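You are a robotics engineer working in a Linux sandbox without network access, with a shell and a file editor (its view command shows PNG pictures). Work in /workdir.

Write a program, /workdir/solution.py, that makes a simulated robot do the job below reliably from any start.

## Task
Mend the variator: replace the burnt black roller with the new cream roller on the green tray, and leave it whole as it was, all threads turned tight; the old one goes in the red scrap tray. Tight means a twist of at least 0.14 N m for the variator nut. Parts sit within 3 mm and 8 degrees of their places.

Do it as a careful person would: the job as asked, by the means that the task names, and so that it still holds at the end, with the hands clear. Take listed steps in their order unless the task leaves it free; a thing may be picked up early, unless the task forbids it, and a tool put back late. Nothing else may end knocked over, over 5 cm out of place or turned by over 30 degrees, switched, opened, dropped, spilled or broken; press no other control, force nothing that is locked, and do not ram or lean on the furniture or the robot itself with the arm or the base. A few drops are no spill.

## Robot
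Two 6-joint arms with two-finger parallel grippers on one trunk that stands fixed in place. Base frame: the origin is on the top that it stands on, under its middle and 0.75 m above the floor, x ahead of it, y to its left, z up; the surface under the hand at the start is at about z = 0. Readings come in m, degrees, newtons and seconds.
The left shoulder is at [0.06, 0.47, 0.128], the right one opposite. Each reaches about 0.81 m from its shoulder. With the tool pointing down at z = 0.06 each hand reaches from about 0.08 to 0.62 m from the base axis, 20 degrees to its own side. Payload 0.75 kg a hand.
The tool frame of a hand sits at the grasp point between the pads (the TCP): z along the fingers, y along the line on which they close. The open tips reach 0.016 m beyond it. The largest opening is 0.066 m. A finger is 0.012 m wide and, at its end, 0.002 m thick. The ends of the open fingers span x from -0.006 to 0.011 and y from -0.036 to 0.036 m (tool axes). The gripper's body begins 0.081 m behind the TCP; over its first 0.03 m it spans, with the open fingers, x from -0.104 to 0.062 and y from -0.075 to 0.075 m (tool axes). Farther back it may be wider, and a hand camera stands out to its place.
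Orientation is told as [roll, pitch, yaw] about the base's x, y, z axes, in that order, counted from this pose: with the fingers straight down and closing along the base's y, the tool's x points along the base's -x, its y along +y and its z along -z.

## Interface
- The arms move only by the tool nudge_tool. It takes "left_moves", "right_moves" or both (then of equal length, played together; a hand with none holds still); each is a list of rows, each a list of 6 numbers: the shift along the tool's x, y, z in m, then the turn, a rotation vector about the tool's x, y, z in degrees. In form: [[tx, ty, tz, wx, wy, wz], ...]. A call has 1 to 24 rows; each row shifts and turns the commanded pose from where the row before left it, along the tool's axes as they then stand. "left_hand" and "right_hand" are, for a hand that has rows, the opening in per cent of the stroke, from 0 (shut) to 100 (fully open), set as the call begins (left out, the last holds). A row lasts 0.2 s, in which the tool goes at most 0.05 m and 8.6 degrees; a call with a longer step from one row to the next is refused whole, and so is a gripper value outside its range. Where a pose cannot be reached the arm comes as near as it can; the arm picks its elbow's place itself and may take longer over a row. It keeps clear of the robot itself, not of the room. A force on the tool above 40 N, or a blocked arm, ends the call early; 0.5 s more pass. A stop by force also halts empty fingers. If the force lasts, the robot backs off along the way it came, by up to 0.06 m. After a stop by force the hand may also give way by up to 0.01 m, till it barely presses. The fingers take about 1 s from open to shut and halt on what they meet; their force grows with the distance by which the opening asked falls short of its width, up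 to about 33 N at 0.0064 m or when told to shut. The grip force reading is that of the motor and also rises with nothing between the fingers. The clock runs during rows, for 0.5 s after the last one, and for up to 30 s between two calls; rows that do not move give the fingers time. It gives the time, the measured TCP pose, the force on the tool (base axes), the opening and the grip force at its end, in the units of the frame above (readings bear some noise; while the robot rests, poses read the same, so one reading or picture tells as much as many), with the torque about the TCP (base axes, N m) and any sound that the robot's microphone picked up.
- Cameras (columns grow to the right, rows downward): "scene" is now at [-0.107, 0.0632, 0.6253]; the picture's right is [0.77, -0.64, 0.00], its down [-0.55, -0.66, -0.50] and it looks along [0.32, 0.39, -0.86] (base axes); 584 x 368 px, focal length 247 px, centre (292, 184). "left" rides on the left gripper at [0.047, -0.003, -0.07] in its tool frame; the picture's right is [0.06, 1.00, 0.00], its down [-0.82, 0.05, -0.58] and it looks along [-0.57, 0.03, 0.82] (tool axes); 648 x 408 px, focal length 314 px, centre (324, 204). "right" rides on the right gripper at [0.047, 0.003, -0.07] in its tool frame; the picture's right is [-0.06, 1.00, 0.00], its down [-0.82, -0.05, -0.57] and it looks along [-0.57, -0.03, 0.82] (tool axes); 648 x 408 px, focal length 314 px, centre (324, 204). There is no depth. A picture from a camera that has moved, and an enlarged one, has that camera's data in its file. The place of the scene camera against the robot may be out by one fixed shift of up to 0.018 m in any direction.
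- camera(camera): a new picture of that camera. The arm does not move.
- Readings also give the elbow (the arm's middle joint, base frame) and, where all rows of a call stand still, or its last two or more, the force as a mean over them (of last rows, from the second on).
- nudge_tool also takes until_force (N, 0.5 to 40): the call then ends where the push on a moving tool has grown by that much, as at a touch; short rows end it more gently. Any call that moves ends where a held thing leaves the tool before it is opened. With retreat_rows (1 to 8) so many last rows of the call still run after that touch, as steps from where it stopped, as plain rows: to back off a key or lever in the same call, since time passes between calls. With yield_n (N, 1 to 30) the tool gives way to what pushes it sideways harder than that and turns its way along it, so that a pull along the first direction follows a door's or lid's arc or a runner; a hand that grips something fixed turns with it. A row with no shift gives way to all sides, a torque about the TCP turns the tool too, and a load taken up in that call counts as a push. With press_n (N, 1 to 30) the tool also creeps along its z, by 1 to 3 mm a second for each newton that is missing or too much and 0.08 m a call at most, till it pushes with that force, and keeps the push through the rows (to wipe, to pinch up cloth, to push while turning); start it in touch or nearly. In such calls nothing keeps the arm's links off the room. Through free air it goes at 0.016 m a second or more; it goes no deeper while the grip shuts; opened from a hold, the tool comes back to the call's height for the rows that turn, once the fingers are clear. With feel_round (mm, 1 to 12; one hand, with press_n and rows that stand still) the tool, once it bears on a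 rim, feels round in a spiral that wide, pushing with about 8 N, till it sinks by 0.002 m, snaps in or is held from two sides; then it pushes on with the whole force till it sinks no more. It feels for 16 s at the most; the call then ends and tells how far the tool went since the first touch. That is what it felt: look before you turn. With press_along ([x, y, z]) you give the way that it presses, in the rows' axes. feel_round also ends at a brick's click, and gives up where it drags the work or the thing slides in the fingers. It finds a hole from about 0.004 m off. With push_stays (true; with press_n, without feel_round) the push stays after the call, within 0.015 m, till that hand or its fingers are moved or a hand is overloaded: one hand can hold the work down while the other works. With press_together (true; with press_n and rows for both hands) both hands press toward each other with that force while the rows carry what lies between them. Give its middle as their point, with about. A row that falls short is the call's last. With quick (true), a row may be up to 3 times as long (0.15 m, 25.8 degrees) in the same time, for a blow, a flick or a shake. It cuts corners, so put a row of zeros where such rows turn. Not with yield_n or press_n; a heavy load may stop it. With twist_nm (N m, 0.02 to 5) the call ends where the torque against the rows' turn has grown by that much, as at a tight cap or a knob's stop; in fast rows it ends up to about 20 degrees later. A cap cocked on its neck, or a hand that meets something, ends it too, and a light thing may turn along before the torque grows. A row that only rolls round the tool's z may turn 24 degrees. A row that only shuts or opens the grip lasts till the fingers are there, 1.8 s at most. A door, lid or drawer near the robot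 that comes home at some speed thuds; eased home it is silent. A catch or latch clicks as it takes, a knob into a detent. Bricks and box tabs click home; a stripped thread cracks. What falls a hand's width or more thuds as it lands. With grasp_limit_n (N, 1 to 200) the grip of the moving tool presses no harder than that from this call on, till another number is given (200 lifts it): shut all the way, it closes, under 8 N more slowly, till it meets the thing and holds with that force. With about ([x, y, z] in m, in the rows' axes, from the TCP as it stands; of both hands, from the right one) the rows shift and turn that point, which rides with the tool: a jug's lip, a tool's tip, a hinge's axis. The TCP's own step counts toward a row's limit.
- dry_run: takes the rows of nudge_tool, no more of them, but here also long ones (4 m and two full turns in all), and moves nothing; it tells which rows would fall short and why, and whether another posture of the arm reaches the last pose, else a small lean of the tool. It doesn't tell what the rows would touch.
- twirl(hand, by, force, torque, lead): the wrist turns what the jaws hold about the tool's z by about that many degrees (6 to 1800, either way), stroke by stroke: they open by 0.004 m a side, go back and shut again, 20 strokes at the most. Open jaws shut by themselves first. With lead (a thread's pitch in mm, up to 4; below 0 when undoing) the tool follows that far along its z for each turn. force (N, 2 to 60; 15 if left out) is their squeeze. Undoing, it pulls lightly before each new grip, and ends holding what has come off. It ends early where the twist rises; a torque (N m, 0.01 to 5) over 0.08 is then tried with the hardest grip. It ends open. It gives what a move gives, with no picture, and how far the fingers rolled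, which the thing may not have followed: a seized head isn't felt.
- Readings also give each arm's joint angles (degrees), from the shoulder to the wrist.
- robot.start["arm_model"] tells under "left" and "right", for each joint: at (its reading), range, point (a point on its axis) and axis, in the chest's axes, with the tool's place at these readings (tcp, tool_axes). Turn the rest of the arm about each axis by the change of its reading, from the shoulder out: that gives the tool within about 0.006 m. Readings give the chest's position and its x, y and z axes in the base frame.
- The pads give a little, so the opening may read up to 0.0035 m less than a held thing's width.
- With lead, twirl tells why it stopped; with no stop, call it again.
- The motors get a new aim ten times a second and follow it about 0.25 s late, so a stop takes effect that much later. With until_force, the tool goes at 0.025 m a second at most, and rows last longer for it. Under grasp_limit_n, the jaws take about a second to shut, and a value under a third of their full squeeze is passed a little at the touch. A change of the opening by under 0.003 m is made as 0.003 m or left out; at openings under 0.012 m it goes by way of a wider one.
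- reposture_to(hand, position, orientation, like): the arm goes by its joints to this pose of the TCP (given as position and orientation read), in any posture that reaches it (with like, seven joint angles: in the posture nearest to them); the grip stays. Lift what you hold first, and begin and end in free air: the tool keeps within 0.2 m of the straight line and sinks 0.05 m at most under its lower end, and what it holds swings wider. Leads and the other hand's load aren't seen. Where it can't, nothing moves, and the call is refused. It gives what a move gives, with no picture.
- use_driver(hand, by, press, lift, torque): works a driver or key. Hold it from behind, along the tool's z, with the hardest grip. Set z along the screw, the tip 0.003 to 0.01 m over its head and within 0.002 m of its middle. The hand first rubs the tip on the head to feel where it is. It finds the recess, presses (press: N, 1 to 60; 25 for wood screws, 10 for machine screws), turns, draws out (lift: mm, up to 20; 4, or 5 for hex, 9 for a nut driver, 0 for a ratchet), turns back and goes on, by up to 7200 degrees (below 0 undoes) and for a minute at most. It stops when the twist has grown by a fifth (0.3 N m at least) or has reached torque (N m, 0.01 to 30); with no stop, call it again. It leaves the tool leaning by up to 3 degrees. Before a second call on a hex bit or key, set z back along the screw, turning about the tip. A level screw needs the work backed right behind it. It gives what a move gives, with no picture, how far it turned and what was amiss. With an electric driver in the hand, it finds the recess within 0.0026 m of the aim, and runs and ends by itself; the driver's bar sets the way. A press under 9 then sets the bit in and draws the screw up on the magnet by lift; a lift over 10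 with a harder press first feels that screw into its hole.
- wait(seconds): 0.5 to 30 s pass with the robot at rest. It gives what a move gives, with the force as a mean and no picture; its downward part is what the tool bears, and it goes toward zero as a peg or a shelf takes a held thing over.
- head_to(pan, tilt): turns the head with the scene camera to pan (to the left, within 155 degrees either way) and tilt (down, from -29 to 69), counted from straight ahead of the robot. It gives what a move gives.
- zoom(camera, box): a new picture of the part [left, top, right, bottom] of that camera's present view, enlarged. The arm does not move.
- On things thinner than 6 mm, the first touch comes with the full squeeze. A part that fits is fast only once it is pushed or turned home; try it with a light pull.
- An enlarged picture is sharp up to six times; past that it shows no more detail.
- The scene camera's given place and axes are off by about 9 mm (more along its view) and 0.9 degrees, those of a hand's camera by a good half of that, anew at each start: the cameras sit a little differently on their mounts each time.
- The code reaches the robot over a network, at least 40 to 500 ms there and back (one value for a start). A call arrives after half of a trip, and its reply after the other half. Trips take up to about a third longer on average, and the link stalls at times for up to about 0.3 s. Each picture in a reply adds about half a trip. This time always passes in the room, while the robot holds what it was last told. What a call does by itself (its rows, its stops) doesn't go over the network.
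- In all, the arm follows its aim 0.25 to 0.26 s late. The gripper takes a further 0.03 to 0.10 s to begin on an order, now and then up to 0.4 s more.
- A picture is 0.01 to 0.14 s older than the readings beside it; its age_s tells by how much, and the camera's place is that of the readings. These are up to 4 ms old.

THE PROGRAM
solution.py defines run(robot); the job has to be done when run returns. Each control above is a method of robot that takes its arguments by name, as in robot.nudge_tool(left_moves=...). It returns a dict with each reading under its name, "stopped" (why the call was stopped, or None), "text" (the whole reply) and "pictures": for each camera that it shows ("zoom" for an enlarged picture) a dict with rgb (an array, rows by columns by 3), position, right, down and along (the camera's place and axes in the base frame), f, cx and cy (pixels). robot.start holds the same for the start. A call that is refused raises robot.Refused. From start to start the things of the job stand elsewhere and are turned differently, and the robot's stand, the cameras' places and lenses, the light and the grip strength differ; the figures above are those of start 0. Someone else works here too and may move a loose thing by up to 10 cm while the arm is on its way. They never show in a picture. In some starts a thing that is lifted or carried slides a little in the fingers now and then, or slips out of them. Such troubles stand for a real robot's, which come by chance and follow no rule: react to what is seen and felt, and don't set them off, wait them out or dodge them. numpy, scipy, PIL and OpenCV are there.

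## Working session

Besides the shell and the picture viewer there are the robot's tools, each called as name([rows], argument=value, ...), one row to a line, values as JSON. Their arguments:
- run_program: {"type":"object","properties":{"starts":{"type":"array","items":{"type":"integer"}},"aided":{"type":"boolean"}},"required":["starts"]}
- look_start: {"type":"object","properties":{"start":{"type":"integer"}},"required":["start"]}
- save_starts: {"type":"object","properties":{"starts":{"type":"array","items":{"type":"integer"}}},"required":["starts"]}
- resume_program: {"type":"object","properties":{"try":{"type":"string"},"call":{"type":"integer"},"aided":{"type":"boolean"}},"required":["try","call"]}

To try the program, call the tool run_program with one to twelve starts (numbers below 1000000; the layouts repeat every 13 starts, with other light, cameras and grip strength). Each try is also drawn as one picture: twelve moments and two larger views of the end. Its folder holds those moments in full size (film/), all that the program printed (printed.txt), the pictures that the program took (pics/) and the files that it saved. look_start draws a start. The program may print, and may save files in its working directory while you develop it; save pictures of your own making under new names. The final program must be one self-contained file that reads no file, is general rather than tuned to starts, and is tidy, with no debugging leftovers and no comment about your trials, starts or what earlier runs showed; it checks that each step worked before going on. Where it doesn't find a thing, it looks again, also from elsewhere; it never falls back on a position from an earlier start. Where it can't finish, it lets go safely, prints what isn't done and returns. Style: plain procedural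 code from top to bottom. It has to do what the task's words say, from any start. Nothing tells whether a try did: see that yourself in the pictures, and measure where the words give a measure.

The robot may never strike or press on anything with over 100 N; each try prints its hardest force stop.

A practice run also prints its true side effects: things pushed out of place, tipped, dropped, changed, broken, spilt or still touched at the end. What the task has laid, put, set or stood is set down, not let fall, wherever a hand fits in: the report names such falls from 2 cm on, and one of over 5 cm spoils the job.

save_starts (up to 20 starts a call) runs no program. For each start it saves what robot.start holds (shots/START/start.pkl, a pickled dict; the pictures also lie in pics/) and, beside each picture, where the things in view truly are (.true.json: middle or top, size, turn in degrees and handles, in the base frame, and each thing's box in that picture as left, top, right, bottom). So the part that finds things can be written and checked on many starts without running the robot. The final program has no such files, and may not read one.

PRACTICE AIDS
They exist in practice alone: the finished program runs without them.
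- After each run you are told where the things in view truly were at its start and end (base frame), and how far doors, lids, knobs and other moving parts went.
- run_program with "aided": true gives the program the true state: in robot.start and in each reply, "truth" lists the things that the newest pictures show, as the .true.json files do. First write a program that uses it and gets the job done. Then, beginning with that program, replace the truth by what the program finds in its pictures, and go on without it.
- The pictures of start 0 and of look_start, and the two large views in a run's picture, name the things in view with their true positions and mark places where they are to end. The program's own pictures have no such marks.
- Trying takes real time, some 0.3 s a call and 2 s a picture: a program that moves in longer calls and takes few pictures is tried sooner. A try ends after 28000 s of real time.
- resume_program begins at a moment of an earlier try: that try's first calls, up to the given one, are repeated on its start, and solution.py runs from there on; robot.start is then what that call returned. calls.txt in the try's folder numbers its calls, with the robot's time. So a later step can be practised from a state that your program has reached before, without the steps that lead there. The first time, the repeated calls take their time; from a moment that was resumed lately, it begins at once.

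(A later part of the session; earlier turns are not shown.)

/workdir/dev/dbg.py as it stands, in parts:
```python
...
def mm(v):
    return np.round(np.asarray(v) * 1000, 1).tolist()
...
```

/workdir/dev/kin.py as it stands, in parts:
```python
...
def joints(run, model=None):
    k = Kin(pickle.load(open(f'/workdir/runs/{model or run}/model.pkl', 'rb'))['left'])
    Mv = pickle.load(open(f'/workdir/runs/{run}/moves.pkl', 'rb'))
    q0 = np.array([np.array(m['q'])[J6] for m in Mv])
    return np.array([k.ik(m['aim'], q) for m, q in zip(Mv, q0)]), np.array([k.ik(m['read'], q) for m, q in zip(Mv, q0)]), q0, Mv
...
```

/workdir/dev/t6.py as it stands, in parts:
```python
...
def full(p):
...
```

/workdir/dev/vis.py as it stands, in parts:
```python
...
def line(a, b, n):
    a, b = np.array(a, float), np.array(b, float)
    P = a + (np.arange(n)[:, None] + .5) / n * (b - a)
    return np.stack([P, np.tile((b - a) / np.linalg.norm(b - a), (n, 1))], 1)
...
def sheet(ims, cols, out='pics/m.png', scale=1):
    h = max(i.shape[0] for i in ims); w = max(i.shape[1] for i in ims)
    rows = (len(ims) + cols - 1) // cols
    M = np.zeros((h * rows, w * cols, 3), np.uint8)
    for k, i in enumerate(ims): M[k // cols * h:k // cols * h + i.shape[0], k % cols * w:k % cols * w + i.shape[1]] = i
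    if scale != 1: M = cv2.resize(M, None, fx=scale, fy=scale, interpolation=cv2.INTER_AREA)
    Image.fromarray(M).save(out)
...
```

```bash
cd /workdir/dev; cat > t8.py <<'EOF'
from kin import *
for run in ('013_start0', '013_start1'):
    c, q, q0, Mv = joints(run)
    F = np.array([m['F'] for m in Mv]); P = np.array([m['read'][:3, 3] for m in Mv])
    for sl in (slice(2, 40), slice(42, 80), slice(82, 120)):
        print(run, mm(P[sl].mean(0)), 'Fmin', F[sl].min(0), 'Fmax', F[sl].max(0))
        D = np.array([(m['aim'] - m['read'])[:3, 3] for m in Mv])[sl] * 1000
        print('   slack', D.min(0).round(1), D.max(0).round(1))
c, q, q0, Mv = joints('014_start0', '013_start0')
s = c - q
ims = []
for j in range(6):
    im = np.full((160, 1400, 3), 255, np.uint8)
    for v in (-2, -1, 0, 1, 2): cv2.line(im, (0, int(80 - v * 30)), (1400, int(80 - v * 30)), (200, 200, 200))
    for i in range(len(s)):
        cv2.circle(im, (3 * i, int(80 - s[i, j] * 30)), 2, (0, 0, 200), -1)
        if Mv[i]['stopped']: cv2.line(im, (3 * i, 0), (3 * i, 160), (255, 0, 0))
    ims.append(im)
sheet(ims, 1, '../pics/m.png')
print(set(m['stopped'] for m in Mv))
EOF
python t8.py
```

```text
013_start0 [304.7, 289.0, 145.4] Fmin [-3.  -2.8 -2.2] Fmax [3.3 2.8 2.3]
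   slack [-0.8 -2.9  0.9] [4.1 1.  7. ]
013_start0 [161.8, 315.2, 145.4] Fmin [-2.  -2.5 -2.2] Fmax [1.9 2.  2.1]
   slack [-0.1 -4.9  0.3] [ 2.9 -0.1  6.7]
013_start0 [208.3, 113.7, 87.0] Fmin [-2.  -4.7 -2.9] Fmax [2.6 3.5 2.5]
   slack [-1.1 -4.8  1.6] [ 3.4 -0.6 14.2]
013_start1 [305.2, 289.1, 145.3] Fmin [-3.4 -3.2 -2.9] Fmax [4.1 3.  1.8]
   slack [-1.7 -2.9  1.3] [4.5 1.  7.3]
013_start1 [162.0, 315.0, 145.8] Fmin [-2.  -3.  -3.1] Fmax [2.1 2.7 2.7]
   slack [-0.4 -4.8 -0.8] [3.1 0.7 6.4]
013_start1 [208.0, 113.6, 87.4] Fmin [-3.2 -4.6 -2.9] Fmax [2.8 4.1 2.6]
   slack [-0.8 -6.1  1. ] [ 3.6 -0.6 14.8]
{None, "stopped in row 4 (left hand): the force on the tool changed by as much as was asked; the commanded pose now lies on the row's line, as far along as the tool got", "stopped in row 10 (left hand): the force on the tool changed by as much as was asked; the commanded pose now lies on the row's line, as far along as the tool got", "stopped in row 8 (left hand): the force on the tool changed by as much as was asked; the commanded pose now lies on the row's line, as far along as the tool got", "stopped in row 5 (left hand): the force on the tool changed by as much as was asked; the commanded pose now lies on the row's line, as far along as the tool got", "stopped in row 6 (left hand): the force on the tool changed by as much as was asked; the commanded pose now lies on the row's line, as far along as the tool got", "stopped in row 9 (left hand): the force on the tool changed by as much as was asked; the commanded pose now lies on the row's line, as far along as the tool got", "stopped in row 7 (left hand): the force on the tool changed by as much as was asked; the commanded pose now lies on the row's line, as far along as the tool got"}
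```

View /workdir/pics/m.png

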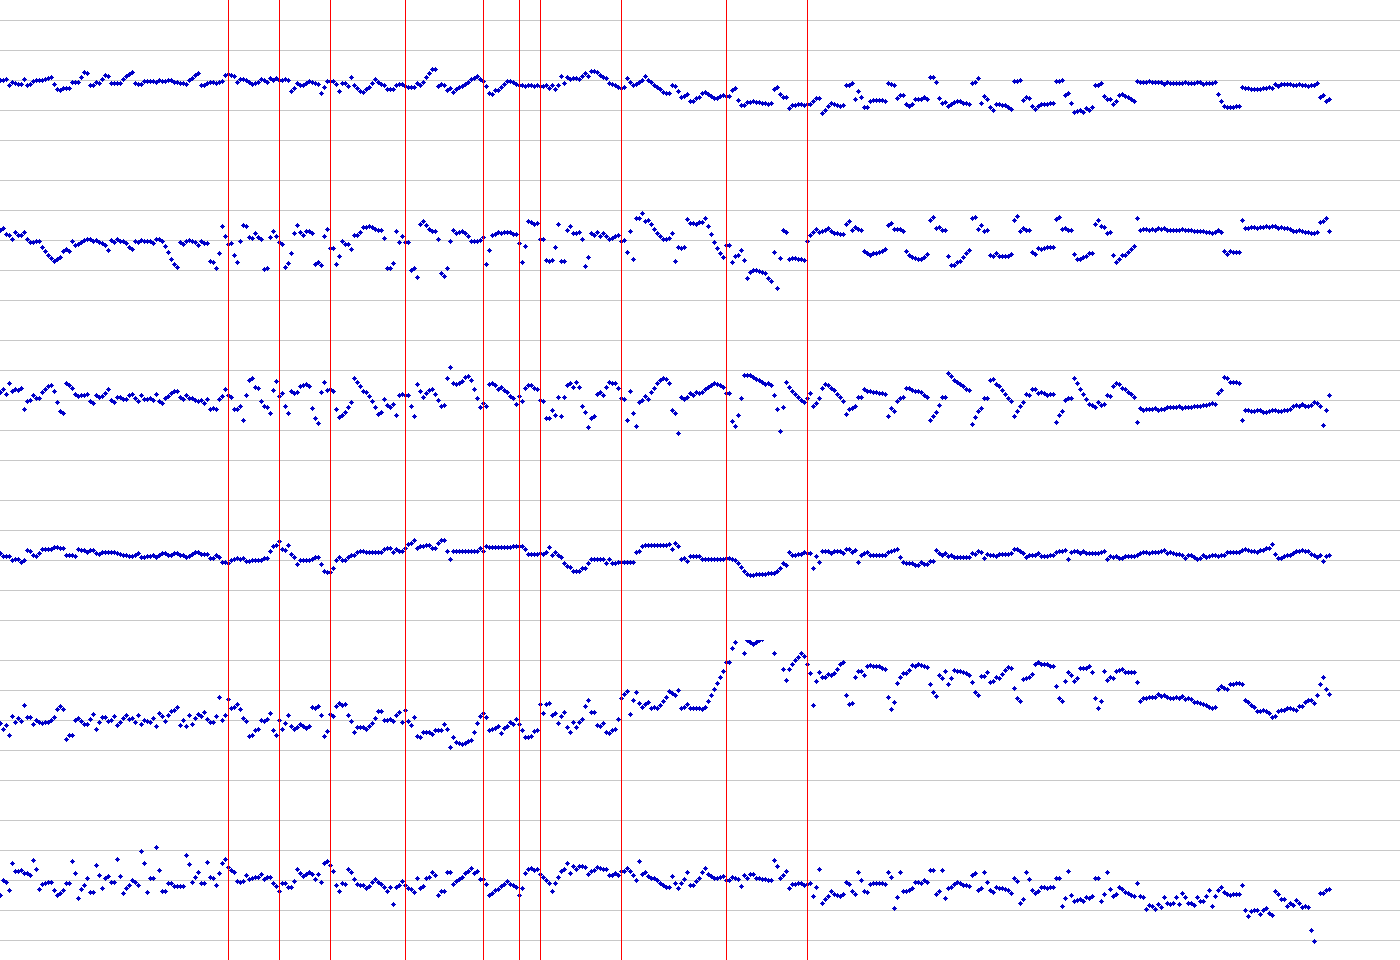

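```bash
cd /workdir; dev/L 014_start0 170 'MARK put on the collar' 'MARK screw' | grep -v TRUTH | tail -42; sed -n '290,296p' runs/014_start0/calls.txt
```

```text
  #264 t=386.0 at [243.5, 189.3, 71.7] slack [-1.5, 1.6, -3.8] yaw -56.8/-0.8 lean 1.2 F [0.3, 0.2, 0.2] Tz 0.05 w 0.0361 0.1
  FIT collar [241.5, 190.7, -2.5] off [-0.5, -0.2, -0.4] yaw -31.5 lean 0.5 q 0.68
  #266 t=388.1 at [245.9, 186.1, 36.6] slack [-2.5, 1.7, -5.1] yaw -56.8/-0.4 lean 1.3 F [0.1, -0.7, 2.3] Tz 0.04 w 0.0361 0.1
  FIT collar [241.7, 190.7, -2.2] off [0.1, -0.0, 0.2] yaw -31.5 lean 0.5 q 0.56
  #268 t=390.4 at [245.1, 186.9, 23.1] slack [-3.5, 2.3, -4.2] yaw -56.8/-0.4 lean 1.3 F [-0.6, 1.3, 1.3] Tz 0.04 w 0.0361 0.2
  #269 t=391.5 at [243.1, 187.6, 20.8] slack [-2.7, 2.3, -3.9] yaw -56.8/-0.4 lean 1.3 F [0.6, -0.2, 1.9] Tz 0.02 w 0.0361 0.2
  #270 t=392.8 at [243.4, 186.9, 16.9] slack [-2.7, 3.1, -4.0] yaw -56.8/-0.4 lean 1.2 F [0.6, 0.3, 2.7] Tz 0.0 w 0.0361 0.1
  #271 t=393.9 at [243.6, 186.7, 15.4] slack [-2.7, 4.1, -3.6] yaw -56.8/-0.5 lean 1.2 F [-0.5, -0.5, 4.8] Tz 0.01 w 0.0361 0.1
  #272 t=395.0 at [243.6, 186.6, 15.4] slack [-2.8, 5.0, -3.4] yaw -56.8/-0.5 lean 1.2 F [1.2, -1.6, 5.6] Tz 0.02 w 0.0361 0.0
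  #273 t=396.0 at [243.6, 186.7, 15.4] slack [-2.8, 5.9, -3.2] yaw -56.8/-0.5 lean 1.3 F [1.5, -2.6, 6.7] Tz 0.03 w 0.0361 0.1
  #274 t=397.1 at [243.6, 186.7, 15.4] slack [-2.8, 6.8, -3.0] yaw -56.8/-0.5 lean 1.4 F [1.9, -3.1, 6.3] Tz 0.04 w 0.0361 0.4
  #275 t=398.1 at [243.5, 186.7, 15.4] slack [-2.7, 7.1, -2.8] yaw -56.8/-0.5 lean 1.5 F [1.9, -5.1, 5.1] Tz 0.07 w 0.0363 0.3
  #276 t=399.1 at [243.5, 186.8, 15.4] slack [-2.7, 7.0, -2.6] yaw -56.8/-0.5 lean 1.6 F [2.5, -5.5, 4.9] Tz 0.04 w 0.0363 0.5
  #277 t=400.9 at [243.9, 185.7, 15.4] slack [-0.4, 1.1, 0.0] yaw -56.8/-0.5 lean 0.8 F [-1.2, 2.5, -0.2] Tz 0.07 w 0.0236 32.6
  #278 t=402.4 at [242.9, 188.0, 29.7] slack [0.6, -1.2, 6.0] yaw -56.8/-0.5 lean 0.5 F [-0.3, 0.3, -2.3] Tz 0.0 w 0.0236 33.0
  FIT collar [241.5, 190.6, 12.2] off [0.5, -0.5, 0.1] yaw -31.4 lean 0.4 q 0.60
IN HAND collar [3.5, 0.0, 17.7] -> [2.6, 0.1, 17.8] lean 0.6
  #280 t=404.7 at [241.6, 188.3, 128.1] slack [1.9, -1.5, 6.9] yaw -56.8/-0.3 lean 0.5 F [1.2, -0.2, -1.9] Tz -0.02 w 0.0236 32.7
  #281 t=406.5 at [316.3, 285.4, 133.8] slack [0.3, 3.7, 1.2] yaw -35.8/-0.5 lean 0.2 F [3.1, -2.7, 0.5] Tz -0.01 w 0.0236 32.9
  #282 t=407.6 at [316.2, 285.7, 133.7] slack [0.4, 3.4, 1.3] yaw -35.8/-0.6 lean 0.2 F [2.8, -2.5, 0.1] Tz 0.01 w 0.0236 32.8
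  #283 t=408.8 at [319.0, 283.7, 120.9] slack [-0.3, 3.8, -4.2] yaw -35.8/-0.7 lean 1.3 F [0.7, 0.0, 0.8] Tz -0.02 w 0.0236 33.3
  FIT collar [317.2, 285.3, 103.0] off [-0.1, 0.3, -0.1] yaw -10.5 lean 1.5 q 0.66
IN HAND collar [2.6, 0.1, 17.8] -> [2.5, 0.1, 17.9] lean 0.5
  FIT closed [316.5, 289.1, -0.0] off [-0.1, -0.0, -0.0] yaw -9.9 lean 0.2 q 0.72
  #286 t=411.6 at [318.4, 286.3, 113.1] slack [-0.1, 4.6, -4.1] yaw -35.8/-0.6 lean 1.2 F [0.0, -1.0, 0.9] Tz 0.04 w 0.0236 33.0
  #287 t=412.6 at [318.1, 287.9, 110.7] slack [0.2, 4.3, -3.7] yaw -35.8/-0.6 lean 1.1 F [1.0, -0.7, 1.5] Tz -0.01 w 0.0236 32.7
  #288 t=413.7 at [319.3, 288.0, 108.4] slack [-0.7, 4.3, -4.1] yaw -35.8/-0.6 lean 1.2 F [-0.4, -0.3, 2.2] Tz -0.03 w 0.0236 32.8
  #289 t=415.3 at [318.7, 288.1, 93.8] slack [-0.8, 4.1, -4.2] yaw -35.8/-0.7 lean 1.2 F [-0.3, -0.2, 0.8] Tz -0.02 w 0.0236 32.5
  #290 t=416.6 at [318.8, 288.2, 88.0] slack [-1.1, 3.9, -4.3] yaw -35.8/-0.7 lean 1.2 F [-0.1, 0.5, 2.4] Tz 0.01 w 0.0236 33.1
  #291 t=417.8 at [319.4, 287.6, 85.3] slack [-1.9, 4.3, -5.6] yaw -35.8/-0.8 lean 1.5 F [-0.3, -1.5, 4.3] Tz 0.0 w 0.0236 33.1
  #292 t=418.8 at [319.2, 287.0, 82.7] slack [-2.5, 5.2, -4.3] yaw -35.8/-0.7 lean 1.5 F [0.5, -1.2, 1.2] Tz 0.01 w 0.0236 33.4
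  #293 t=419.9 at [319.1, 287.0, 82.4] slack [-3.0, 5.9, -3.1] yaw -35.8/-0.7 lean 1.5 F [2.9, -2.7, 1.3] Tz -0.02 w 0.0236 32.7
  #294 t=420.9 at [319.1, 287.0, 82.4] slack [-3.5, 6.7, -2.0] yaw -35.8/-0.7 lean 1.5 F [4.6, -4.5, 0.0] Tz 0.0 w 0.0236 33.1
  #295 t=422.0 at [319.0, 287.0, 82.3] slack [-3.9, 7.0, -0.8] yaw -35.8/-0.7 lean 1.5 F [6.9, -6.6, -0.2] Tz -0.03 w 0.0236 33.0
  #296 t=423.1 at [319.0, 287.0, 82.4] slack [-4.3, 7.0, 0.2] yaw -35.8/-0.7 lean 1.5 F [7.0, -5.5, -1.2] Tz -0.04 w 0.0236 33.3
  #297 t=424.1 at [318.9, 287.0, 82.5] slack [-4.6, 7.0, 1.2] yaw -35.8/-0.7 lean 1.5 F [7.3, -7.0, -2.8] Tz 0.02 w 0.0236 33.2
  #298 t=426.1 at [318.9, 286.8, 80.0] slack [-4.6, 7.2, 0.0] yaw -35.8/-0.5 lean 2.0 F [-0.6, 0.0, 3.7] Tz 0.02 w 0.0236 32.9 stopped in row 6 UF
FOOT 62.0
  #299 t=428.2 at [318.9, 286.8, 80.0] slack [-4.6, 7.2, 0.0] yaw -35.8/-0.5 lean 2.0 F [0.1, 0.0, -0.7] Tz -0.02 w 0.0355 0.1
  #300 t=429.9 at [319.0, 285.4, 117.5] slack [-2.5, 4.2, 7.5] yaw -35.8/-0.5 lean 0.9 F [0.2, -0.6, -2.3] Tz -0.03 w 0.0355 0.0
  FIT closed [316.5, 289.5, -0.1] off [0.0, -0.0, -0.1] yaw -9.9 lean 0.2 q 0.75
MARK screw on the nut 301
290 416.6 s nudge_tool
291 417.8 s nudge_tool
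292 418.8 s nudge_tool
293 419.9 s nudge_tool
294 420.9 s nudge_tool
295 422.0 s nudge_tool
296 423.1 s nudge_tool
```

```bash
cd /workdir/dev; ls -la; wc -l *.py; cat a_head.py b_geom.py
```

```text
total 302848
drwxr-xr-x 2 agent agent      4096 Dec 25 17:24 .
drwxr-xr-x 7 agent agent      4096 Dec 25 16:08 ..
-rwxr-xr-x 1 agent agent       430 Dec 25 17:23 L
-rw-r--r-- 1 agent agent      1229 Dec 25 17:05 a_head.py
-rw-r--r-- 1 agent agent      7422 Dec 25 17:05 b_geom.py
-rw-r--r-- 1 agent agent      8894 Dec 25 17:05 c_arm.py
-rw-r--r-- 1 agent agent     17372 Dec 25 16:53 core.py
-rw-r--r-- 1 agent agent      5897 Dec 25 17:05 d_shapes.py
-rw-r--r-- 1 agent agent 309900489 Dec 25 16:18 data4.pkl
-rw-r--r-- 1 agent agent      2659 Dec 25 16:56 dbg.py
-rw-r--r-- 1 agent agent      1435 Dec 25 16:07 e1.py
-rw-r--r-- 1 agent agent       691 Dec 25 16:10 e2.py
-rw-r--r-- 1 agent agent      1176 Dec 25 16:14 e3.py
-rw-r--r-- 1 agent agent      1584 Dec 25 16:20 e4.py
-rw-r--r-- 1 agent agent      2205 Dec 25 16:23 e5.py
-rw-r--r-- 1 agent agent     13711 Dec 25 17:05 f_job.py
-rw-r--r-- 1 agent agent       714 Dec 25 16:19 fing.pkl
-rw-r--r-- 1 agent agent      2283 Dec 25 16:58 kin.py
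-rw-r--r-- 1 agent agent      2695 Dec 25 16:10 lib0.py
-rw-r--r-- 1 agent agent       542 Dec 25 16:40 mk.py
-rwxr-xr-x 1 agent agent       156 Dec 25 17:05 mk.sh
-rw-r--r-- 1 agent agent       731 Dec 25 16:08 mont.py
-rw-r--r-- 1 agent agent      2047 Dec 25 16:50 off.py
-rw-r--r-- 1 agent agent       743 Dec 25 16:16 t1.py
-rw-r--r-- 1 agent agent      3312 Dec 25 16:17 t2.py
-rw-r--r-- 1 agent agent      4091 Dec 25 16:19 t3.py
-rw-r--r-- 1 agent agent       841 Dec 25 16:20 t4.py
-rw-r--r-- 1 agent agent      1193 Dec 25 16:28 t5.py
-rw-r--r-- 1 agent agent      2494 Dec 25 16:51 t6.py
-rw-r--r-- 1 agent agent      1232 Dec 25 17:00 t7.py
-rw-r--r-- 1 agent agent       978 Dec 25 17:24 t8.py
-rw-r--r-- 1 agent agent       824 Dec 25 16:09 util.py
-rw-r--r-- 1 agent agent      4127 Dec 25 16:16 vis.py
-rw-r--r-- 1 agent agent       957 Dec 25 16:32 x0.py
-rw-r--r-- 1 agent agent      1940 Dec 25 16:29 x1.py
-rw-r--r-- 1 agent agent       961 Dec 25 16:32 x2.py
-rw-r--r-- 1 agent agent      1626 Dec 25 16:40 x3.py
-rw-r--r-- 1 agent agent      1064 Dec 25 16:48 x4.py
-rw-r--r-- 1 agent agent       917 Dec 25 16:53 x5.py
-rw-r--r-- 1 agent agent       770 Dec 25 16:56 x6.py
-rw-r--r-- 1 agent agent      1195 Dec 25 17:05 z_dev.py
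    32 a_head.py
   196 b_geom.py
   223 c_arm.py
   446 core.py
   122 d_shapes.py
    61 dbg.py
    30 e1.py
    18 e2.py
    23 e3.py
    26 e4.py
    39 e5.py
   373 f_job.py
    41 kin.py
    62 lib0.py
    10 mk.py
    15 mont.py
    39 off.py
    19 t1.py
    63 t2.py
    60 t3.py
    14 t4.py
    18 t5.py
    40 t6.py
    19 t7.py
    20 t8.py
    18 util.py
    82 vis.py
    26 x0.py
    55 x1.py
    25 x2.py
    44 x3.py
    27 x4.py
    23 x5.py
    19 x6.py
    30 z_dev.py
  2358 total
"""Mends the variator with the left arm: nut, collar and ramp plate come off, the burnt roller is
exchanged for the new one, and the stack goes back on and is screwed tight."""
import math

import cv2
import numpy as np
from scipy.spatial.transform import Rotation

# ---------------------------------------------------------------- sizes (m)

SHOULDER = np.array([0.06, 0.47])
POINT_DOWN = np.diag([-1.0, 1.0, -1.0])
UP = np.array([0.0, 0.0, 1.0])
TIP = 0.016                    # fingertips beyond the TCP
PAD = 0.0035                   # middle of the fingertips along the tool's x
STROKE = 0.066
# Corners of a finger's outline in the tool frame, y counted from its inner face.
FINGER = np.array([[0.00854, 0.00016, 0.01599], [-0.00144, -0.00016, 0.01506],
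                   [0.01527, 0.01747, -0.02003], [-0.02376, 0.00610, -0.04492]])
CLEAR = 0.135                  # TCP height at which a held part passes over the variator

SHAFT_TOP, PITCH = 0.089, 0.00175
POCKET_RING, POCKET_FLOOR = 0.036, 0.030
SEAT = {'plate': 0.050, 'collar': 0.064, 'nut': 0.0735}
TRAY_FLOOR = 0.004

S = {}                         # what is known of the robot and the job during a run


class Trouble(Exception):
    """A step did not work."""

# ---------------------------------------------------------------- geometry

def pose(R=np.eye(3), t=(0, 0, 0)):
    M = np.eye(4)
    M[:3, :3], M[:3, 3] = R, t
    return M


def inverse(M):
    return pose(M[:3, :3].T, -M[:3, :3].T @ M[:3, 3])


def apply(M, P):
    return np.asarray(P) @ M[:3, :3].T + M[:3, 3]


def turn(vector):
    return Rotation.from_rotvec(vector).as_matrix()


def turn_z(degrees):
    return turn([0, 0, math.radians(degrees)])


def change(x):
    """The pose for a shift x[:3] and a rotation vector x[3:]."""
    return pose(turn(x[3:6]), x[:3])


def standing(x, y, z=0.0, yaw=0.0):
    return pose(turn_z(yaw), (x, y, z))


def yaw_of(M):
    return math.degrees(math.atan2(M[1, 0], M[0, 0]))


def lean_of(M):
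    return math.degrees(math.acos(min(1.0, abs(M[2, 2]))))


def wrap(angle, period=360.0):
    return (angle + period / 2) % period - period / 2


def bearing(p):
    return math.degrees(math.atan2(p[1] - SHOULDER[1], p[0] - SHOULDER[0]))


def between(a, b):
    """The smallest rotation that takes the direction a to b."""
    axis = np.cross(a, b)
    size = np.linalg.norm(axis)
    return turn(axis / (size + 1e-12) * math.atan2(size, np.dot(a, b)))


def ring(radius, z, count, centre=(0, 0), start=0.0, end=360.0):
    """Outline samples, each a point and a tangent."""
    a = np.radians(start + (np.arange(count) + 0.5) / count * (end - start))
    points = np.c_[centre[0] + radius * np.cos(a), centre[1] + radius * np.sin(a), np.full(count, z)]
    return np.stack([points, np.c_[-np.sin(a), np.cos(a), np.zeros(count)]], 1)


def segment(a, b, count, start=0.0, end=1.0):
    a, b = np.array(a, float), np.array(b, float)
    part = start + (np.arange(count)[:, None] + 0.5) / count * (end - start)
    return np.stack([a + part * (b - a), np.tile((b - a) / np.linalg.norm(b - a), (count, 1))], 1)


def moved(M, outline):
    return np.stack([apply(M, outline[:, 0]), outline[:, 1] @ M[:3, :3].T], 1)


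def sixfold(outline):
    return np.concatenate([moved(pose(turn_z(60 * k)), outline) for k in range(6)])


def grid(*axes):
    return np.stack(np.meshgrid(*axes, indexing='ij'), -1).reshape(-1, len(axes))


def span(reach, step):
    return np.arange(-round(reach / step), round(reach / step) + 1) * step


def changes(rows):
    """Poses for rows of x, y, z and yaw in degrees."""
    M = np.tile(np.eye(4), (len(rows), 1, 1))
    M[:, :3, :3] = Rotation.from_euler('z', rows[:, 3:], degrees=True).as_matrix()
    M[:, :3, 3] = rows[:, :3]
    return M


# ---------------------------------------------------------------- outlines in pictures

def pixels(pic, P):
    return pic['f'] * P[..., :2] / np.maximum(P[..., 2:], 1e-3) + (pic['cx'], pic['cy'])


def trace(pic, M, outline):
    """Pixels and pixel normals of an outline at one pose or many poses in the camera frame."""
    R = np.swapaxes(M[..., :3, :3], -1, -2)
    P = outline[:, 0] @ R + M[..., None, :3, 3]
    uv = pixels(pic, P)
    along = pixels(pic, P + 1e-4 * outline[:, 1] @ R) - uv
    along /= np.linalg.norm(along, axis=-1, keepdims=True) + 1e-12
    return uv, along[..., ::-1] * (1, -1)


def smoothed(pic, blur=0.7):
    if ('smooth', blur) not in pic:
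        pic['smooth', blur] = cv2.GaussianBlur(20 * np.sqrt(pic['rgb'].astype(np.float32) + 8), (0, 0), blur)
    return pic['smooth', blur]


def sample(image, uv):
    uv = (uv - 0.5).astype(np.float32)
    flat = uv.reshape(-1, uv.shape[-2], 2)
    values = cv2.remap(image, flat[..., 0], flat[..., 1], cv2.INTER_LINEAR, borderMode=cv2.BORDER_REPLICATE)
    return values.reshape(uv.shape[:-1] + image.shape[2:])


def in_view(pic, uv):
    """Whether pixels lie in the picture and are not covered by the fingers."""
    h, w = pic['rgb'].shape[:2]
    inside = (uv > 3).all(-1) & (uv < (w - 3, h - 3)).all(-1)
    return inside & (sample(pic['covered'], uv) == 0) if 'covered' in pic else inside


def support(pic, poses, outline, blur):
    """For each pose, how much of the outline lies along edges of the picture (0 to 1)."""
    image = smoothed(pic, blur)
    gx, gy = (cv2.Sobel(image, cv2.CV_32F, a, 1 - a) * (0.3 * blur) for a in (1, 0))
    tensor = np.dstack([(gx * gx - gy * gy).sum(2), 2 * (gx * gy).sum(2), (gx * gx + gy * gy).sum(2)])
    scores = []
    for first in range(0, len(poses), 1000):
        uv, n = trace(pic, poses[first:first + 1000], outline)
        t = sample(tensor, uv)
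        aligned = t[..., 0] * (n[..., 0] ** 2 - n[..., 1] ** 2) + t[..., 1] * 2 * n[..., 0] * n[..., 1]
        across, along = (np.sqrt(np.maximum(t[..., 2] + sign * aligned, 0) / 2) for sign in (1, -1))
        edge = np.maximum(across - 1.5 * along, 0)
        seen = in_view(pic, uv)
        scores.append((edge / (edge + 12) * seen).sum(1) / (seen.sum(1) + 0.15 * len(outline)))
    return np.concatenate(scores)


def best_pose(pic, M, outline, rows, blur):
    """The best supported of the poses that rows of x, y, z and yaw make of M."""
    poses = M @ changes(rows)
    return poses[support(pic, poses, outline, blur).argmax()]


def edges_near(pic, uv, normal, reach):
    """The likeliest edge along each normal, and a weight for it."""
    s = np.arange(-reach - 1.5, reach + 1.51, 0.5)
    line = uv[:, None] + s[:, None] * normal[:, None]
    side = normal[:, None, ::-1] * (1, -1)
    profile = sum(sample(smoothed(pic), line + k * side) for k in (-1.5, 0, 1.5)) / 3
    slope, s = np.linalg.norm(profile[:, 2:] - profile[:, :-2], axis=2), s[2:-2]
    mid = slope[:, 1:-1]
    merit = (mid >= slope[:, :-2]) & (mid > slope[:, 2:])
    merit = merit * np.minimum(mid, 14 + 0.1 * mid) * np.exp(-(s / reach) ** 2)
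    k, i = merit.argmax(1), np.arange(len(uv))
    a, b, c = slope[i, k], slope[i, k + 1], slope[i, k + 2]
    offset = s[k] + np.clip(0.25 * (a - c) / np.minimum(a - 2 * b + c, -1e-6), -0.5, 0.5)
    weight = np.clip((b - 2.5) / 6, 0, 1) * (merit.max(1) > 0) * in_view(pic, uv)
    return uv + offset[:, None] * normal, weight


def refine(views, M, freedom, reaches, pivot=(0, 0, 0)):
    """Fits a pose (in the camera frame) to the edges of views, each a picture and an outline.

    freedom tells how far each shift (m) and turn (degrees) about the pivot may be off.
    Returns the pose and the share of the visible outline that lies on an edge."""
    freedom = np.r_[freedom[:3], np.radians(freedom[3:])]
    before, after, x = M @ pose(t=pivot), pose(t=-np.array(pivot)), np.zeros(6)
    for reach in reaches:
        found, seen = [], 0
        for pic, outline in views:
            uv, normal = trace(pic, M, outline)
            found.append((pic, outline[:, 0], normal, *edges_near(pic, uv, normal, reach)))
            seen += in_view(pic, uv).sum()

        def misses(x):
            fit = before @ change(x * freedom) @ after
            return np.concatenate([((pixels(pic, apply(fit, P)) - q) * n).sum(1) for pic, P, n, q, _ in found])

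        weight, width = np.concatenate([f[4] for f in found]), max(0.5, reach / 4)
        for _ in range(5):
            miss = misses(x)
            slopes = np.stack([(misses(x + d) - miss) * 100 for d in np.eye(6) / 100], 1)
            w = weight / (1 + (miss / width) ** 2) / (3 * width) ** 2
            x = x - np.linalg.solve(slopes.T @ (slopes * w[:, None]) + np.eye(6), slopes.T @ (miss * w) + x)
        M = before @ change(x * freedom) @ after
    return M, float((weight * (np.abs(misses(x)) < 0.9)).sum() / (seen + 10))
```

```bash
cd /workdir/dev; cat c_arm.py d_shapes.py
```

```text
# ---------------------------------------------------------------- the arm

def note(reply):
    S['reply'] = reply
    R = Rotation.from_euler('xyz', reply['left_orientation'], degrees=True).as_matrix() @ POINT_DOWN
    S['read'], S['width'] = pose(R, reply['left_position']), reply['left_gripper_width']
    return reply


def lean_error(p):
    """The rotation from the read to the true hand; it swings round with the shoulder."""
    return turn_z(bearing(p)) @ S['error'] @ turn_z(-bearing(p))


def corrected(read):
    return pose(lean_error(read[:3, 3]) @ read[:3, :3], read[:3, 3] + S['rise'] * UP)


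def hand():
    return corrected(S['read'])


def here():
    return hand()[:3, 3]


def hand_yaw():
    return yaw_of(hand() @ pose(POINT_DOWN))


def command(p, yaw):
    """The pose to command for an upright hand at a true place and yaw."""
    return pose(lean_error(p).T @ turn_z(yaw) @ POINT_DOWN, p - S['rise'] * UP)


def play(poses, **options):
    """Sends the hand through commanded poses; False if the robot stopped on the way."""
    for first in range(0, len(poses), 24):
        rows, path = [], [S['aim']] + poses[first:first + 24]
        for a, b in zip(path, path[1:]):
            step = inverse(a) @ b
            rows.append([*step[:3, 3].tolist(), *Rotation.from_matrix(step[:3, :3]).as_rotvec(True).tolist()])
        S['aim'] = path[-1]
        if note(S['robot'].nudge_tool(left_moves=rows, **options))['stopped']:
            return False
    return True


def move(p=None, yaw=None, step=0.03, spin=8.0, rest=0, opening=None, **options):
    """Moves the command along a straight line; False if stopped. The yaw counts on past a full turn."""
    p0, yaw0 = S['goal'], S['yaw']
    p = p0 if p is None else np.array(p, float)
    yaw = yaw0 if yaw is None else yaw
    if opening is not None:
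        options['left_hand'] = float(np.clip(100 * opening / STROKE, 0, 100))
    behind = Rotation.from_matrix(S['aim'][:3, :3].T @ command(p0, yaw0)[:3, :3]).magnitude()
    count = max(1, math.ceil(np.linalg.norm(p - p0) / step), math.ceil(abs(yaw - yaw0) / spin))
    parts = [0] * int(behind > 0.002 or spin > 8) + [k / count for k in range(1, count + 1)] + [1] * rest
    done = play([command(p0 + (p - p0) * k, yaw0 + (yaw - yaw0) * k) for k in parts], **options)
    if not done:
        way, middle = (p - p0) / (np.linalg.norm(p - p0) + 1e-9), (yaw + yaw0) / 2
        p = p0 + way * np.dot(here() - p0, way)
        yaw = yaw0 if yaw == yaw0 else middle + wrap(hand_yaw() - middle)
        S['aim'] = command(p, yaw)
    S['goal'], S['yaw'] = p, yaw
    log(S['reply'])  #D
    return done


def roll(yaw, spin=22.0, **options):
    return move(yaw=yaw, spin=spin, **options)


def wrist_yaw(p, yaw, period=360.0, near=None):
    """Of the yaws that are alike, the one that the wrist can take at p and that is nearest to another."""
    near = S['yaw'] + bearing(p) - bearing(here()) if near is None else near
    choices = bearing(p) + wrap(yaw - bearing(p), period) + period * np.arange(-6, 7)
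    choices = choices[np.abs(choices - bearing(p)) <= max(160, period / 2)]
    return choices[np.abs(choices - near).argmin()]


def travel(p, yaw=None, opening=None):
    """Goes to p, over the top of the variator if it is near the way."""
    p, start = np.array(p, float), S['goal']
    yaw = S['yaw'] + bearing(p) - bearing(start) if yaw is None else yaw
    way = np.linspace(start[:2], p[:2], 20)
    passes = 'variator' not in S or np.linalg.norm(way - S['variator'][:2, 3], axis=1).min() < 0.13
    height = max(p[2], CLEAR if passes else 0.07)
    done = True
    if np.linalg.norm(p[:2] - start[:2]) > 0.012 or abs(yaw - S['yaw']) > 20:
        if start[2] < height - 0.003:
            done = move((*start[:2], height))
        swing = yaw - S['yaw'] - bearing(p) + bearing(start)
        if abs(swing) > 80:
            done = done and roll(S['yaw'] + swing - math.copysign(30, swing))
        done = done and move((*p[:2], height), yaw, opening=opening)
        if height > p[2]:
            done = done and move(p)
    else:
        done = move(p, yaw, opening=opening)
    if not done:
        raise Trouble('the arm was stopped on its way')


def steer(p, dz):
    """The next command that brings the hand over p against the joints' friction."""
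    slack = S['goal'][:2] + 0.8 * (p - here())[:2] - p[:2]
    return np.array([*(p[:2] + np.clip(slack, -0.006, 0.006)), S['goal'][2] + dz])


def settle(p, across=0.0005, up=0.0012, tries=8):
    """Works the command against the joints' friction until the hand is at p."""
    for _ in range(tries):
        miss = p - here()
        if np.linalg.norm(miss[:2]) < across and abs(miss[2]) < up:
            return True
        move(steer(p, np.clip(S['goal'][2] + 0.7 * miss[2] - p[2], -0.009, 0.009) + p[2] - S['goal'][2]))
    return False


def descend(p, across=0.0005, force=7.0):
    """Comes down to p in ever shorter steps while steering; False if it meets something before."""
    for _ in range(25):
        miss = p - here()
        centred = np.linalg.norm(miss[:2]) < across
        if miss[2] > -0.0007:
            return True if centred else settle(p, across, tries=5) or True
        dz = miss[2] * 0.6 if miss[2] < -0.008 else max(miss[2], -0.004 if centred else -0.002)
        if not move(steer(p, dz), step=0.004, until_force=force) or S['goal'][2] < here()[2] - 0.012:
            return False
    return False


def touch_down(depth, force=5.0):
    """Goes straight down by depth at the most; whether the hand met something."""
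    return not move(S['goal'] - depth * UP, step=0.002, until_force=force)


def shut():
    move(here(), opening=0, rest=4)
    return S['width']


def release(by=0.012):
    move(opening=S['width'] + by, rest=3)
    S['held'] = None


# ---------------------------------------------------------------- the hand camera

NOMINAL_MOUNT = pose(turn([-0.49031, -0.46187, 1.45964]), (0.04732, -0.00287, -0.06993))


def given_camera(pic):
    axes = np.stack([pic['right'], pic['down'], pic['along']], 1)
    return pose(Rotation.from_matrix(axes).as_matrix(), pic['position'])


def finger_corners(width, side):
    return (FINGER + (0, width / 2, 0)) * (1, side, 1)


def finger_outline(width):
    parts = []
    for side in (-1, 1):
        near, far, back, inner = finger_corners(width, side)
        parts += [segment(near, back, 24, 0.03), segment(near, far, 8, 0.2, 0.9), segment(far, inner, 30, 0.03)]
    return np.concatenate(parts)


def cover_fingers(pic):
    covered = np.zeros(pic['rgb'].shape[:2], np.uint8)
    for side in (-1, 1):
        near, far, back, inner = pixels(pic, apply(inverse(S['mount']), finger_corners(pic['width'], side)))
        shape = [near, far, far + 3 * (inner - far), near + 4 * (back - near)]
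        cv2.fillPoly(covered, [np.round(shape).astype(np.int32)], 255)
    pic['covered'] = cv2.dilate(covered, np.ones((5, 5), np.uint8))


def photo(centre=None, radius=None):
    """A picture of the hand camera; with a centre and radius in the base frame, enlarged to show that."""
    if centre is None:
        pic = dict(S['robot'].camera(camera='left')['pictures']['left'])
    else:
        w, h = S['lens']['size']
        P = apply(inverse(hand() @ S['mount']), centre)
        size = np.array([w, h]) * np.clip(2 * radius * S['lens']['f'] / max(P[2], 0.02) / h, 0.25, 1)
        corner = np.clip(pixels(S['lens'], P) - size / 2, 0, (w, h) - size)
        box = [int(round(v)) for v in (*corner, *(corner + size))]
        pic = dict(S['robot'].zoom(camera='left', box=box)['pictures']['zoom'])
    pic['read'], pic['width'] = given_camera(pic) @ inverse(NOMINAL_MOUNT), S['width']
    cover_fingers(pic)
    keep(pic)  #D
    return pic


def camera_of(pic):
    return corrected(pic['read']) @ S['mount']


def fit_mount(pics):
    """Finds where the camera sits on the gripper from the fingers' outlines."""
    views = [({k: v for k, v in pic.items() if k != 'covered'}, finger_outline(pic['width'])) for pic in pics]
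    poses = inverse(NOMINAL_MOUNT) @ changes(grid(*[span(0.011, 0.001)] * 3, [0]))
    score = sum(support(pic, poses, outline[::3], 2.0) for pic, outline in views)
    fits = []
    for _ in range(4):
        start = poses[score.argmax()]
        score[np.linalg.norm(poses[:, :3, 3] - start[:3, 3], axis=1) < 0.003] = 0
        fits.append(refine(views, start, [0.003] * 3 + [0.7] * 3, (5, 4, 3, 2, 2)))
    M, quality = max(fits, key=lambda fit: fit[1])
    return inverse(M), quality


def level_by(pic, M):
    """Corrects the hand's lean and height by a thing seen at M whose frame stands upright on the bench."""
    seen = camera_of(pic) @ M
    swing = turn_z(bearing(pic['read'][:3, 3]))
    S['error'] = swing.T @ between(seen[:3, 2], UP) @ swing @ S['error']
    shift = -(camera_of(pic) @ M)[2, 3]
    S['rise'] += shift
    S['goal'] = S['goal'] + shift * UP

# ---------------------------------------------------------------- the parts' outlines
# Each is given in the part's own frame (origin at its foot, z up) for an eye at a place in that frame.

def flank(radius, low, high, eye, count=24):
    """The sides of an upright cylinder and the near half of its foot."""
    facing = math.degrees(math.atan2(eye[1], eye[0]))
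    half = math.degrees(math.acos(min(1.0, radius / (math.hypot(eye[0], eye[1]) + 1e-9))))
    ends = [turn_z(facing + side * half)[:2, 0] * radius for side in (-1, 1)]
    return np.concatenate([ring(radius, low, count // 2, start=facing - half, end=facing + half)] +
                          [segment((*end, low), (*end, high), count // 6, 0.1, 0.9) for end in ends])


def unhidden(outline, eye, solid):
    """The part of an outline from which the way to the eye is not blocked by a solid."""
    way = eye - outline[:, 0]
    way /= np.linalg.norm(way, axis=1, keepdims=True)
    return outline[~solid(outline[:, None, 0] + way[:, None] * np.arange(0.003, 0.08, 0.002)[:, None]).any(1)]


def hexagon(z, count=8):
    return sixfold(segment((0.011, -0.00635, z), (0.011, 0.00635, z), count, 0.1, 0.9))


def nut_outline(eye):
    return np.concatenate([hexagon(0.013), ring(0.0064, 0.013, 32), flank(0.0135, 0.001, 0.002, eye)[:12]])


def collar_outline(eye):
    return np.concatenate([ring(0.0125, 0.009, 48), ring(0.009, 0.0085, 32), flank(0.0125, 0, 0.009, eye)])


def plate_outline(eye):
    holes = sixfold(ring(0.00475, 0.002, 16, turn_z(30)[:2, 0] * 0.038))
    return np.concatenate([ring(0.054, 0.002, 120), holes])


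def roller_outline(eye):
    """The roller lies with its axis along y."""
    lying = pose(turn([-math.pi / 2, 0, 0]), (0, 0, 0.01))
    x, y, z = apply(inverse(lying), eye)
    facing = math.degrees(math.atan2(y, x))
    parts = [segment((*side, -0.006), (*side, 0.006), 14)
             for side in (turn_z(facing + a)[:2, 0] * 0.01 for a in np.degrees(np.arccos(0.01 / math.hypot(x, y))) * np.array([-1, 1]))]
    for end in (-1, 1):
        parts.append(ring(0.0097, end * 0.0071, 16, start=facing - 80, end=facing + 80))
        if end * z > 0.02:
            parts.append(ring(0.0097, end * 0.0071, 14, start=facing + 100, end=facing + 260))
    return moved(lying, np.concatenate(parts))


def in_shaft(P):
    r, z = np.hypot(P[..., 0], P[..., 1]), P[..., 2]
    return (r < 0.0065) & (z < SHAFT_TOP) | (r < 0.009) & (z < 0.072)


def in_open_pulley(P):
    r, z = np.hypot(P[..., 0], P[..., 1]), P[..., 2]
    a = np.radians(wrap(np.degrees(np.arctan2(P[..., 1], P[..., 0])), 60))
    rollers = (np.hypot(r * np.cos(a) - POCKET_RING, z - 0.04) < 0.0105) & (np.abs(r * np.sin(a)) < 0.008)
    return rollers | in_shaft(P) | (r < 0.0125) & (z < 0.047)


def shaft_tip():
    return ring(0.005, SHAFT_TOP, 32)


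def open_outline(eye):
    """The variator without its plate: rim, pockets, boss and shaft."""
    pocket = [segment((0.0225, -0.008, 0.04), (0.0225, 0.008, 0.04), 6, 0.1, 0.9)]
    for y in (-0.0108, 0.0108):
        pocket += [segment((0.024, y, 0.04), (0.0516, y, 0.04), 10, 0.1, 0.9)]
    parts = [sixfold(np.concatenate(pocket)), ring(0.056, 0.041, 70), ring(0.0596, 0.041, 90), ring(0.0125, 0.0467, 24)]
    return np.concatenate([unhidden(np.concatenate(parts), eye, in_open_pulley), shaft_tip()])


def closed_outline(eye):
    """The variator with its plate on."""
    return unhidden(moved(pose(t=SEAT['plate'] * UP), plate_outline(eye)), eye, in_shaft)


# radius and middle: the ball that holds the outline; period: the turn after which the part looks the same;
# width, tips, ahead: how it is gripped (the fingertips' height over its foot, its axis along the tool's x).
SHAPES = {
    'nut': dict(outline=nut_outline, radius=0.016, middle=0.008, period=60, width=0.022, tips=0.0042, ahead=0.0),
    'collar': dict(outline=collar_outline, radius=0.015, middle=0.005, period=0, width=0.025, tips=0.002, ahead=PAD),
    'plate': dict(outline=plate_outline, radius=0.046, middle=0.002, period=60, width=0.028, tips=0.005, ahead=PAD),
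    'roller': dict(outline=roller_outline, radius=0.014, middle=0.01, period=180, width=0.015, tips=0.0115, ahead=PAD),
    'open': dict(outline=open_outline, radius=0.05, middle=0.045, period=60),
    'closed': dict(outline=closed_outline, radius=0.046, middle=0.052, period=60),
}


def fit(pic, name, guess, reach, rise=0.002, swing=None, lean=1.0):
    """A part's pose in the camera frame and the fit's quality. The guess (base frame) may be off by reach
    sideways, by rise in height, by swing degrees in yaw and by lean degrees."""
    shape, M = SHAPES[name], inverse(camera_of(pic)) @ guess
    swing = shape['period'] / 2 if swing is None else swing
    outline = shape['outline'](inverse(M)[:3, 3])
    scale = pic['f'] / np.linalg.norm(apply(M, shape['middle'] * UP))
    step = max(4 / scale, reach / 10)
    poses = M @ changes(grid(span(reach, step), span(reach, step), span(rise, 2 * step),
                             span(swing, math.degrees(1.5 * step / shape['radius']))))
    score = support(pic, poses, outline[::max(1, len(outline) // 60)], step * scale * 0.6)
    fits = []
    for _ in range(4):
        M = poses[score.argmax()]
        score[np.linalg.norm(poses[:, :3, 3] - M[:3, 3], axis=1) < 2.5 * step] = 0
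        freedom = [2 * step, 2 * step, max(rise, 0.001), lean, lean, 4 if shape['period'] else 0.01]
        fits.append(refine([(pic, shape['outline'](inverse(M)[:3, 3]))], M, freedom,
                           (max(7, 1.5 * step * scale), 6, 4, 3, 2, 2), shape['middle'] * UP))
    M, quality = max(fits, key=lambda found: found[1])
    fitted(pic, name, M, quality, guess)  #D
    return M, quality


def upright(M):
    return standing(*M[:3, 3], yaw_of(M))


def picture_of(name, guess, reach):
    return photo(apply(guess, SHAPES[name]['middle'] * UP), SHAPES[name]['radius'] + reach)
```

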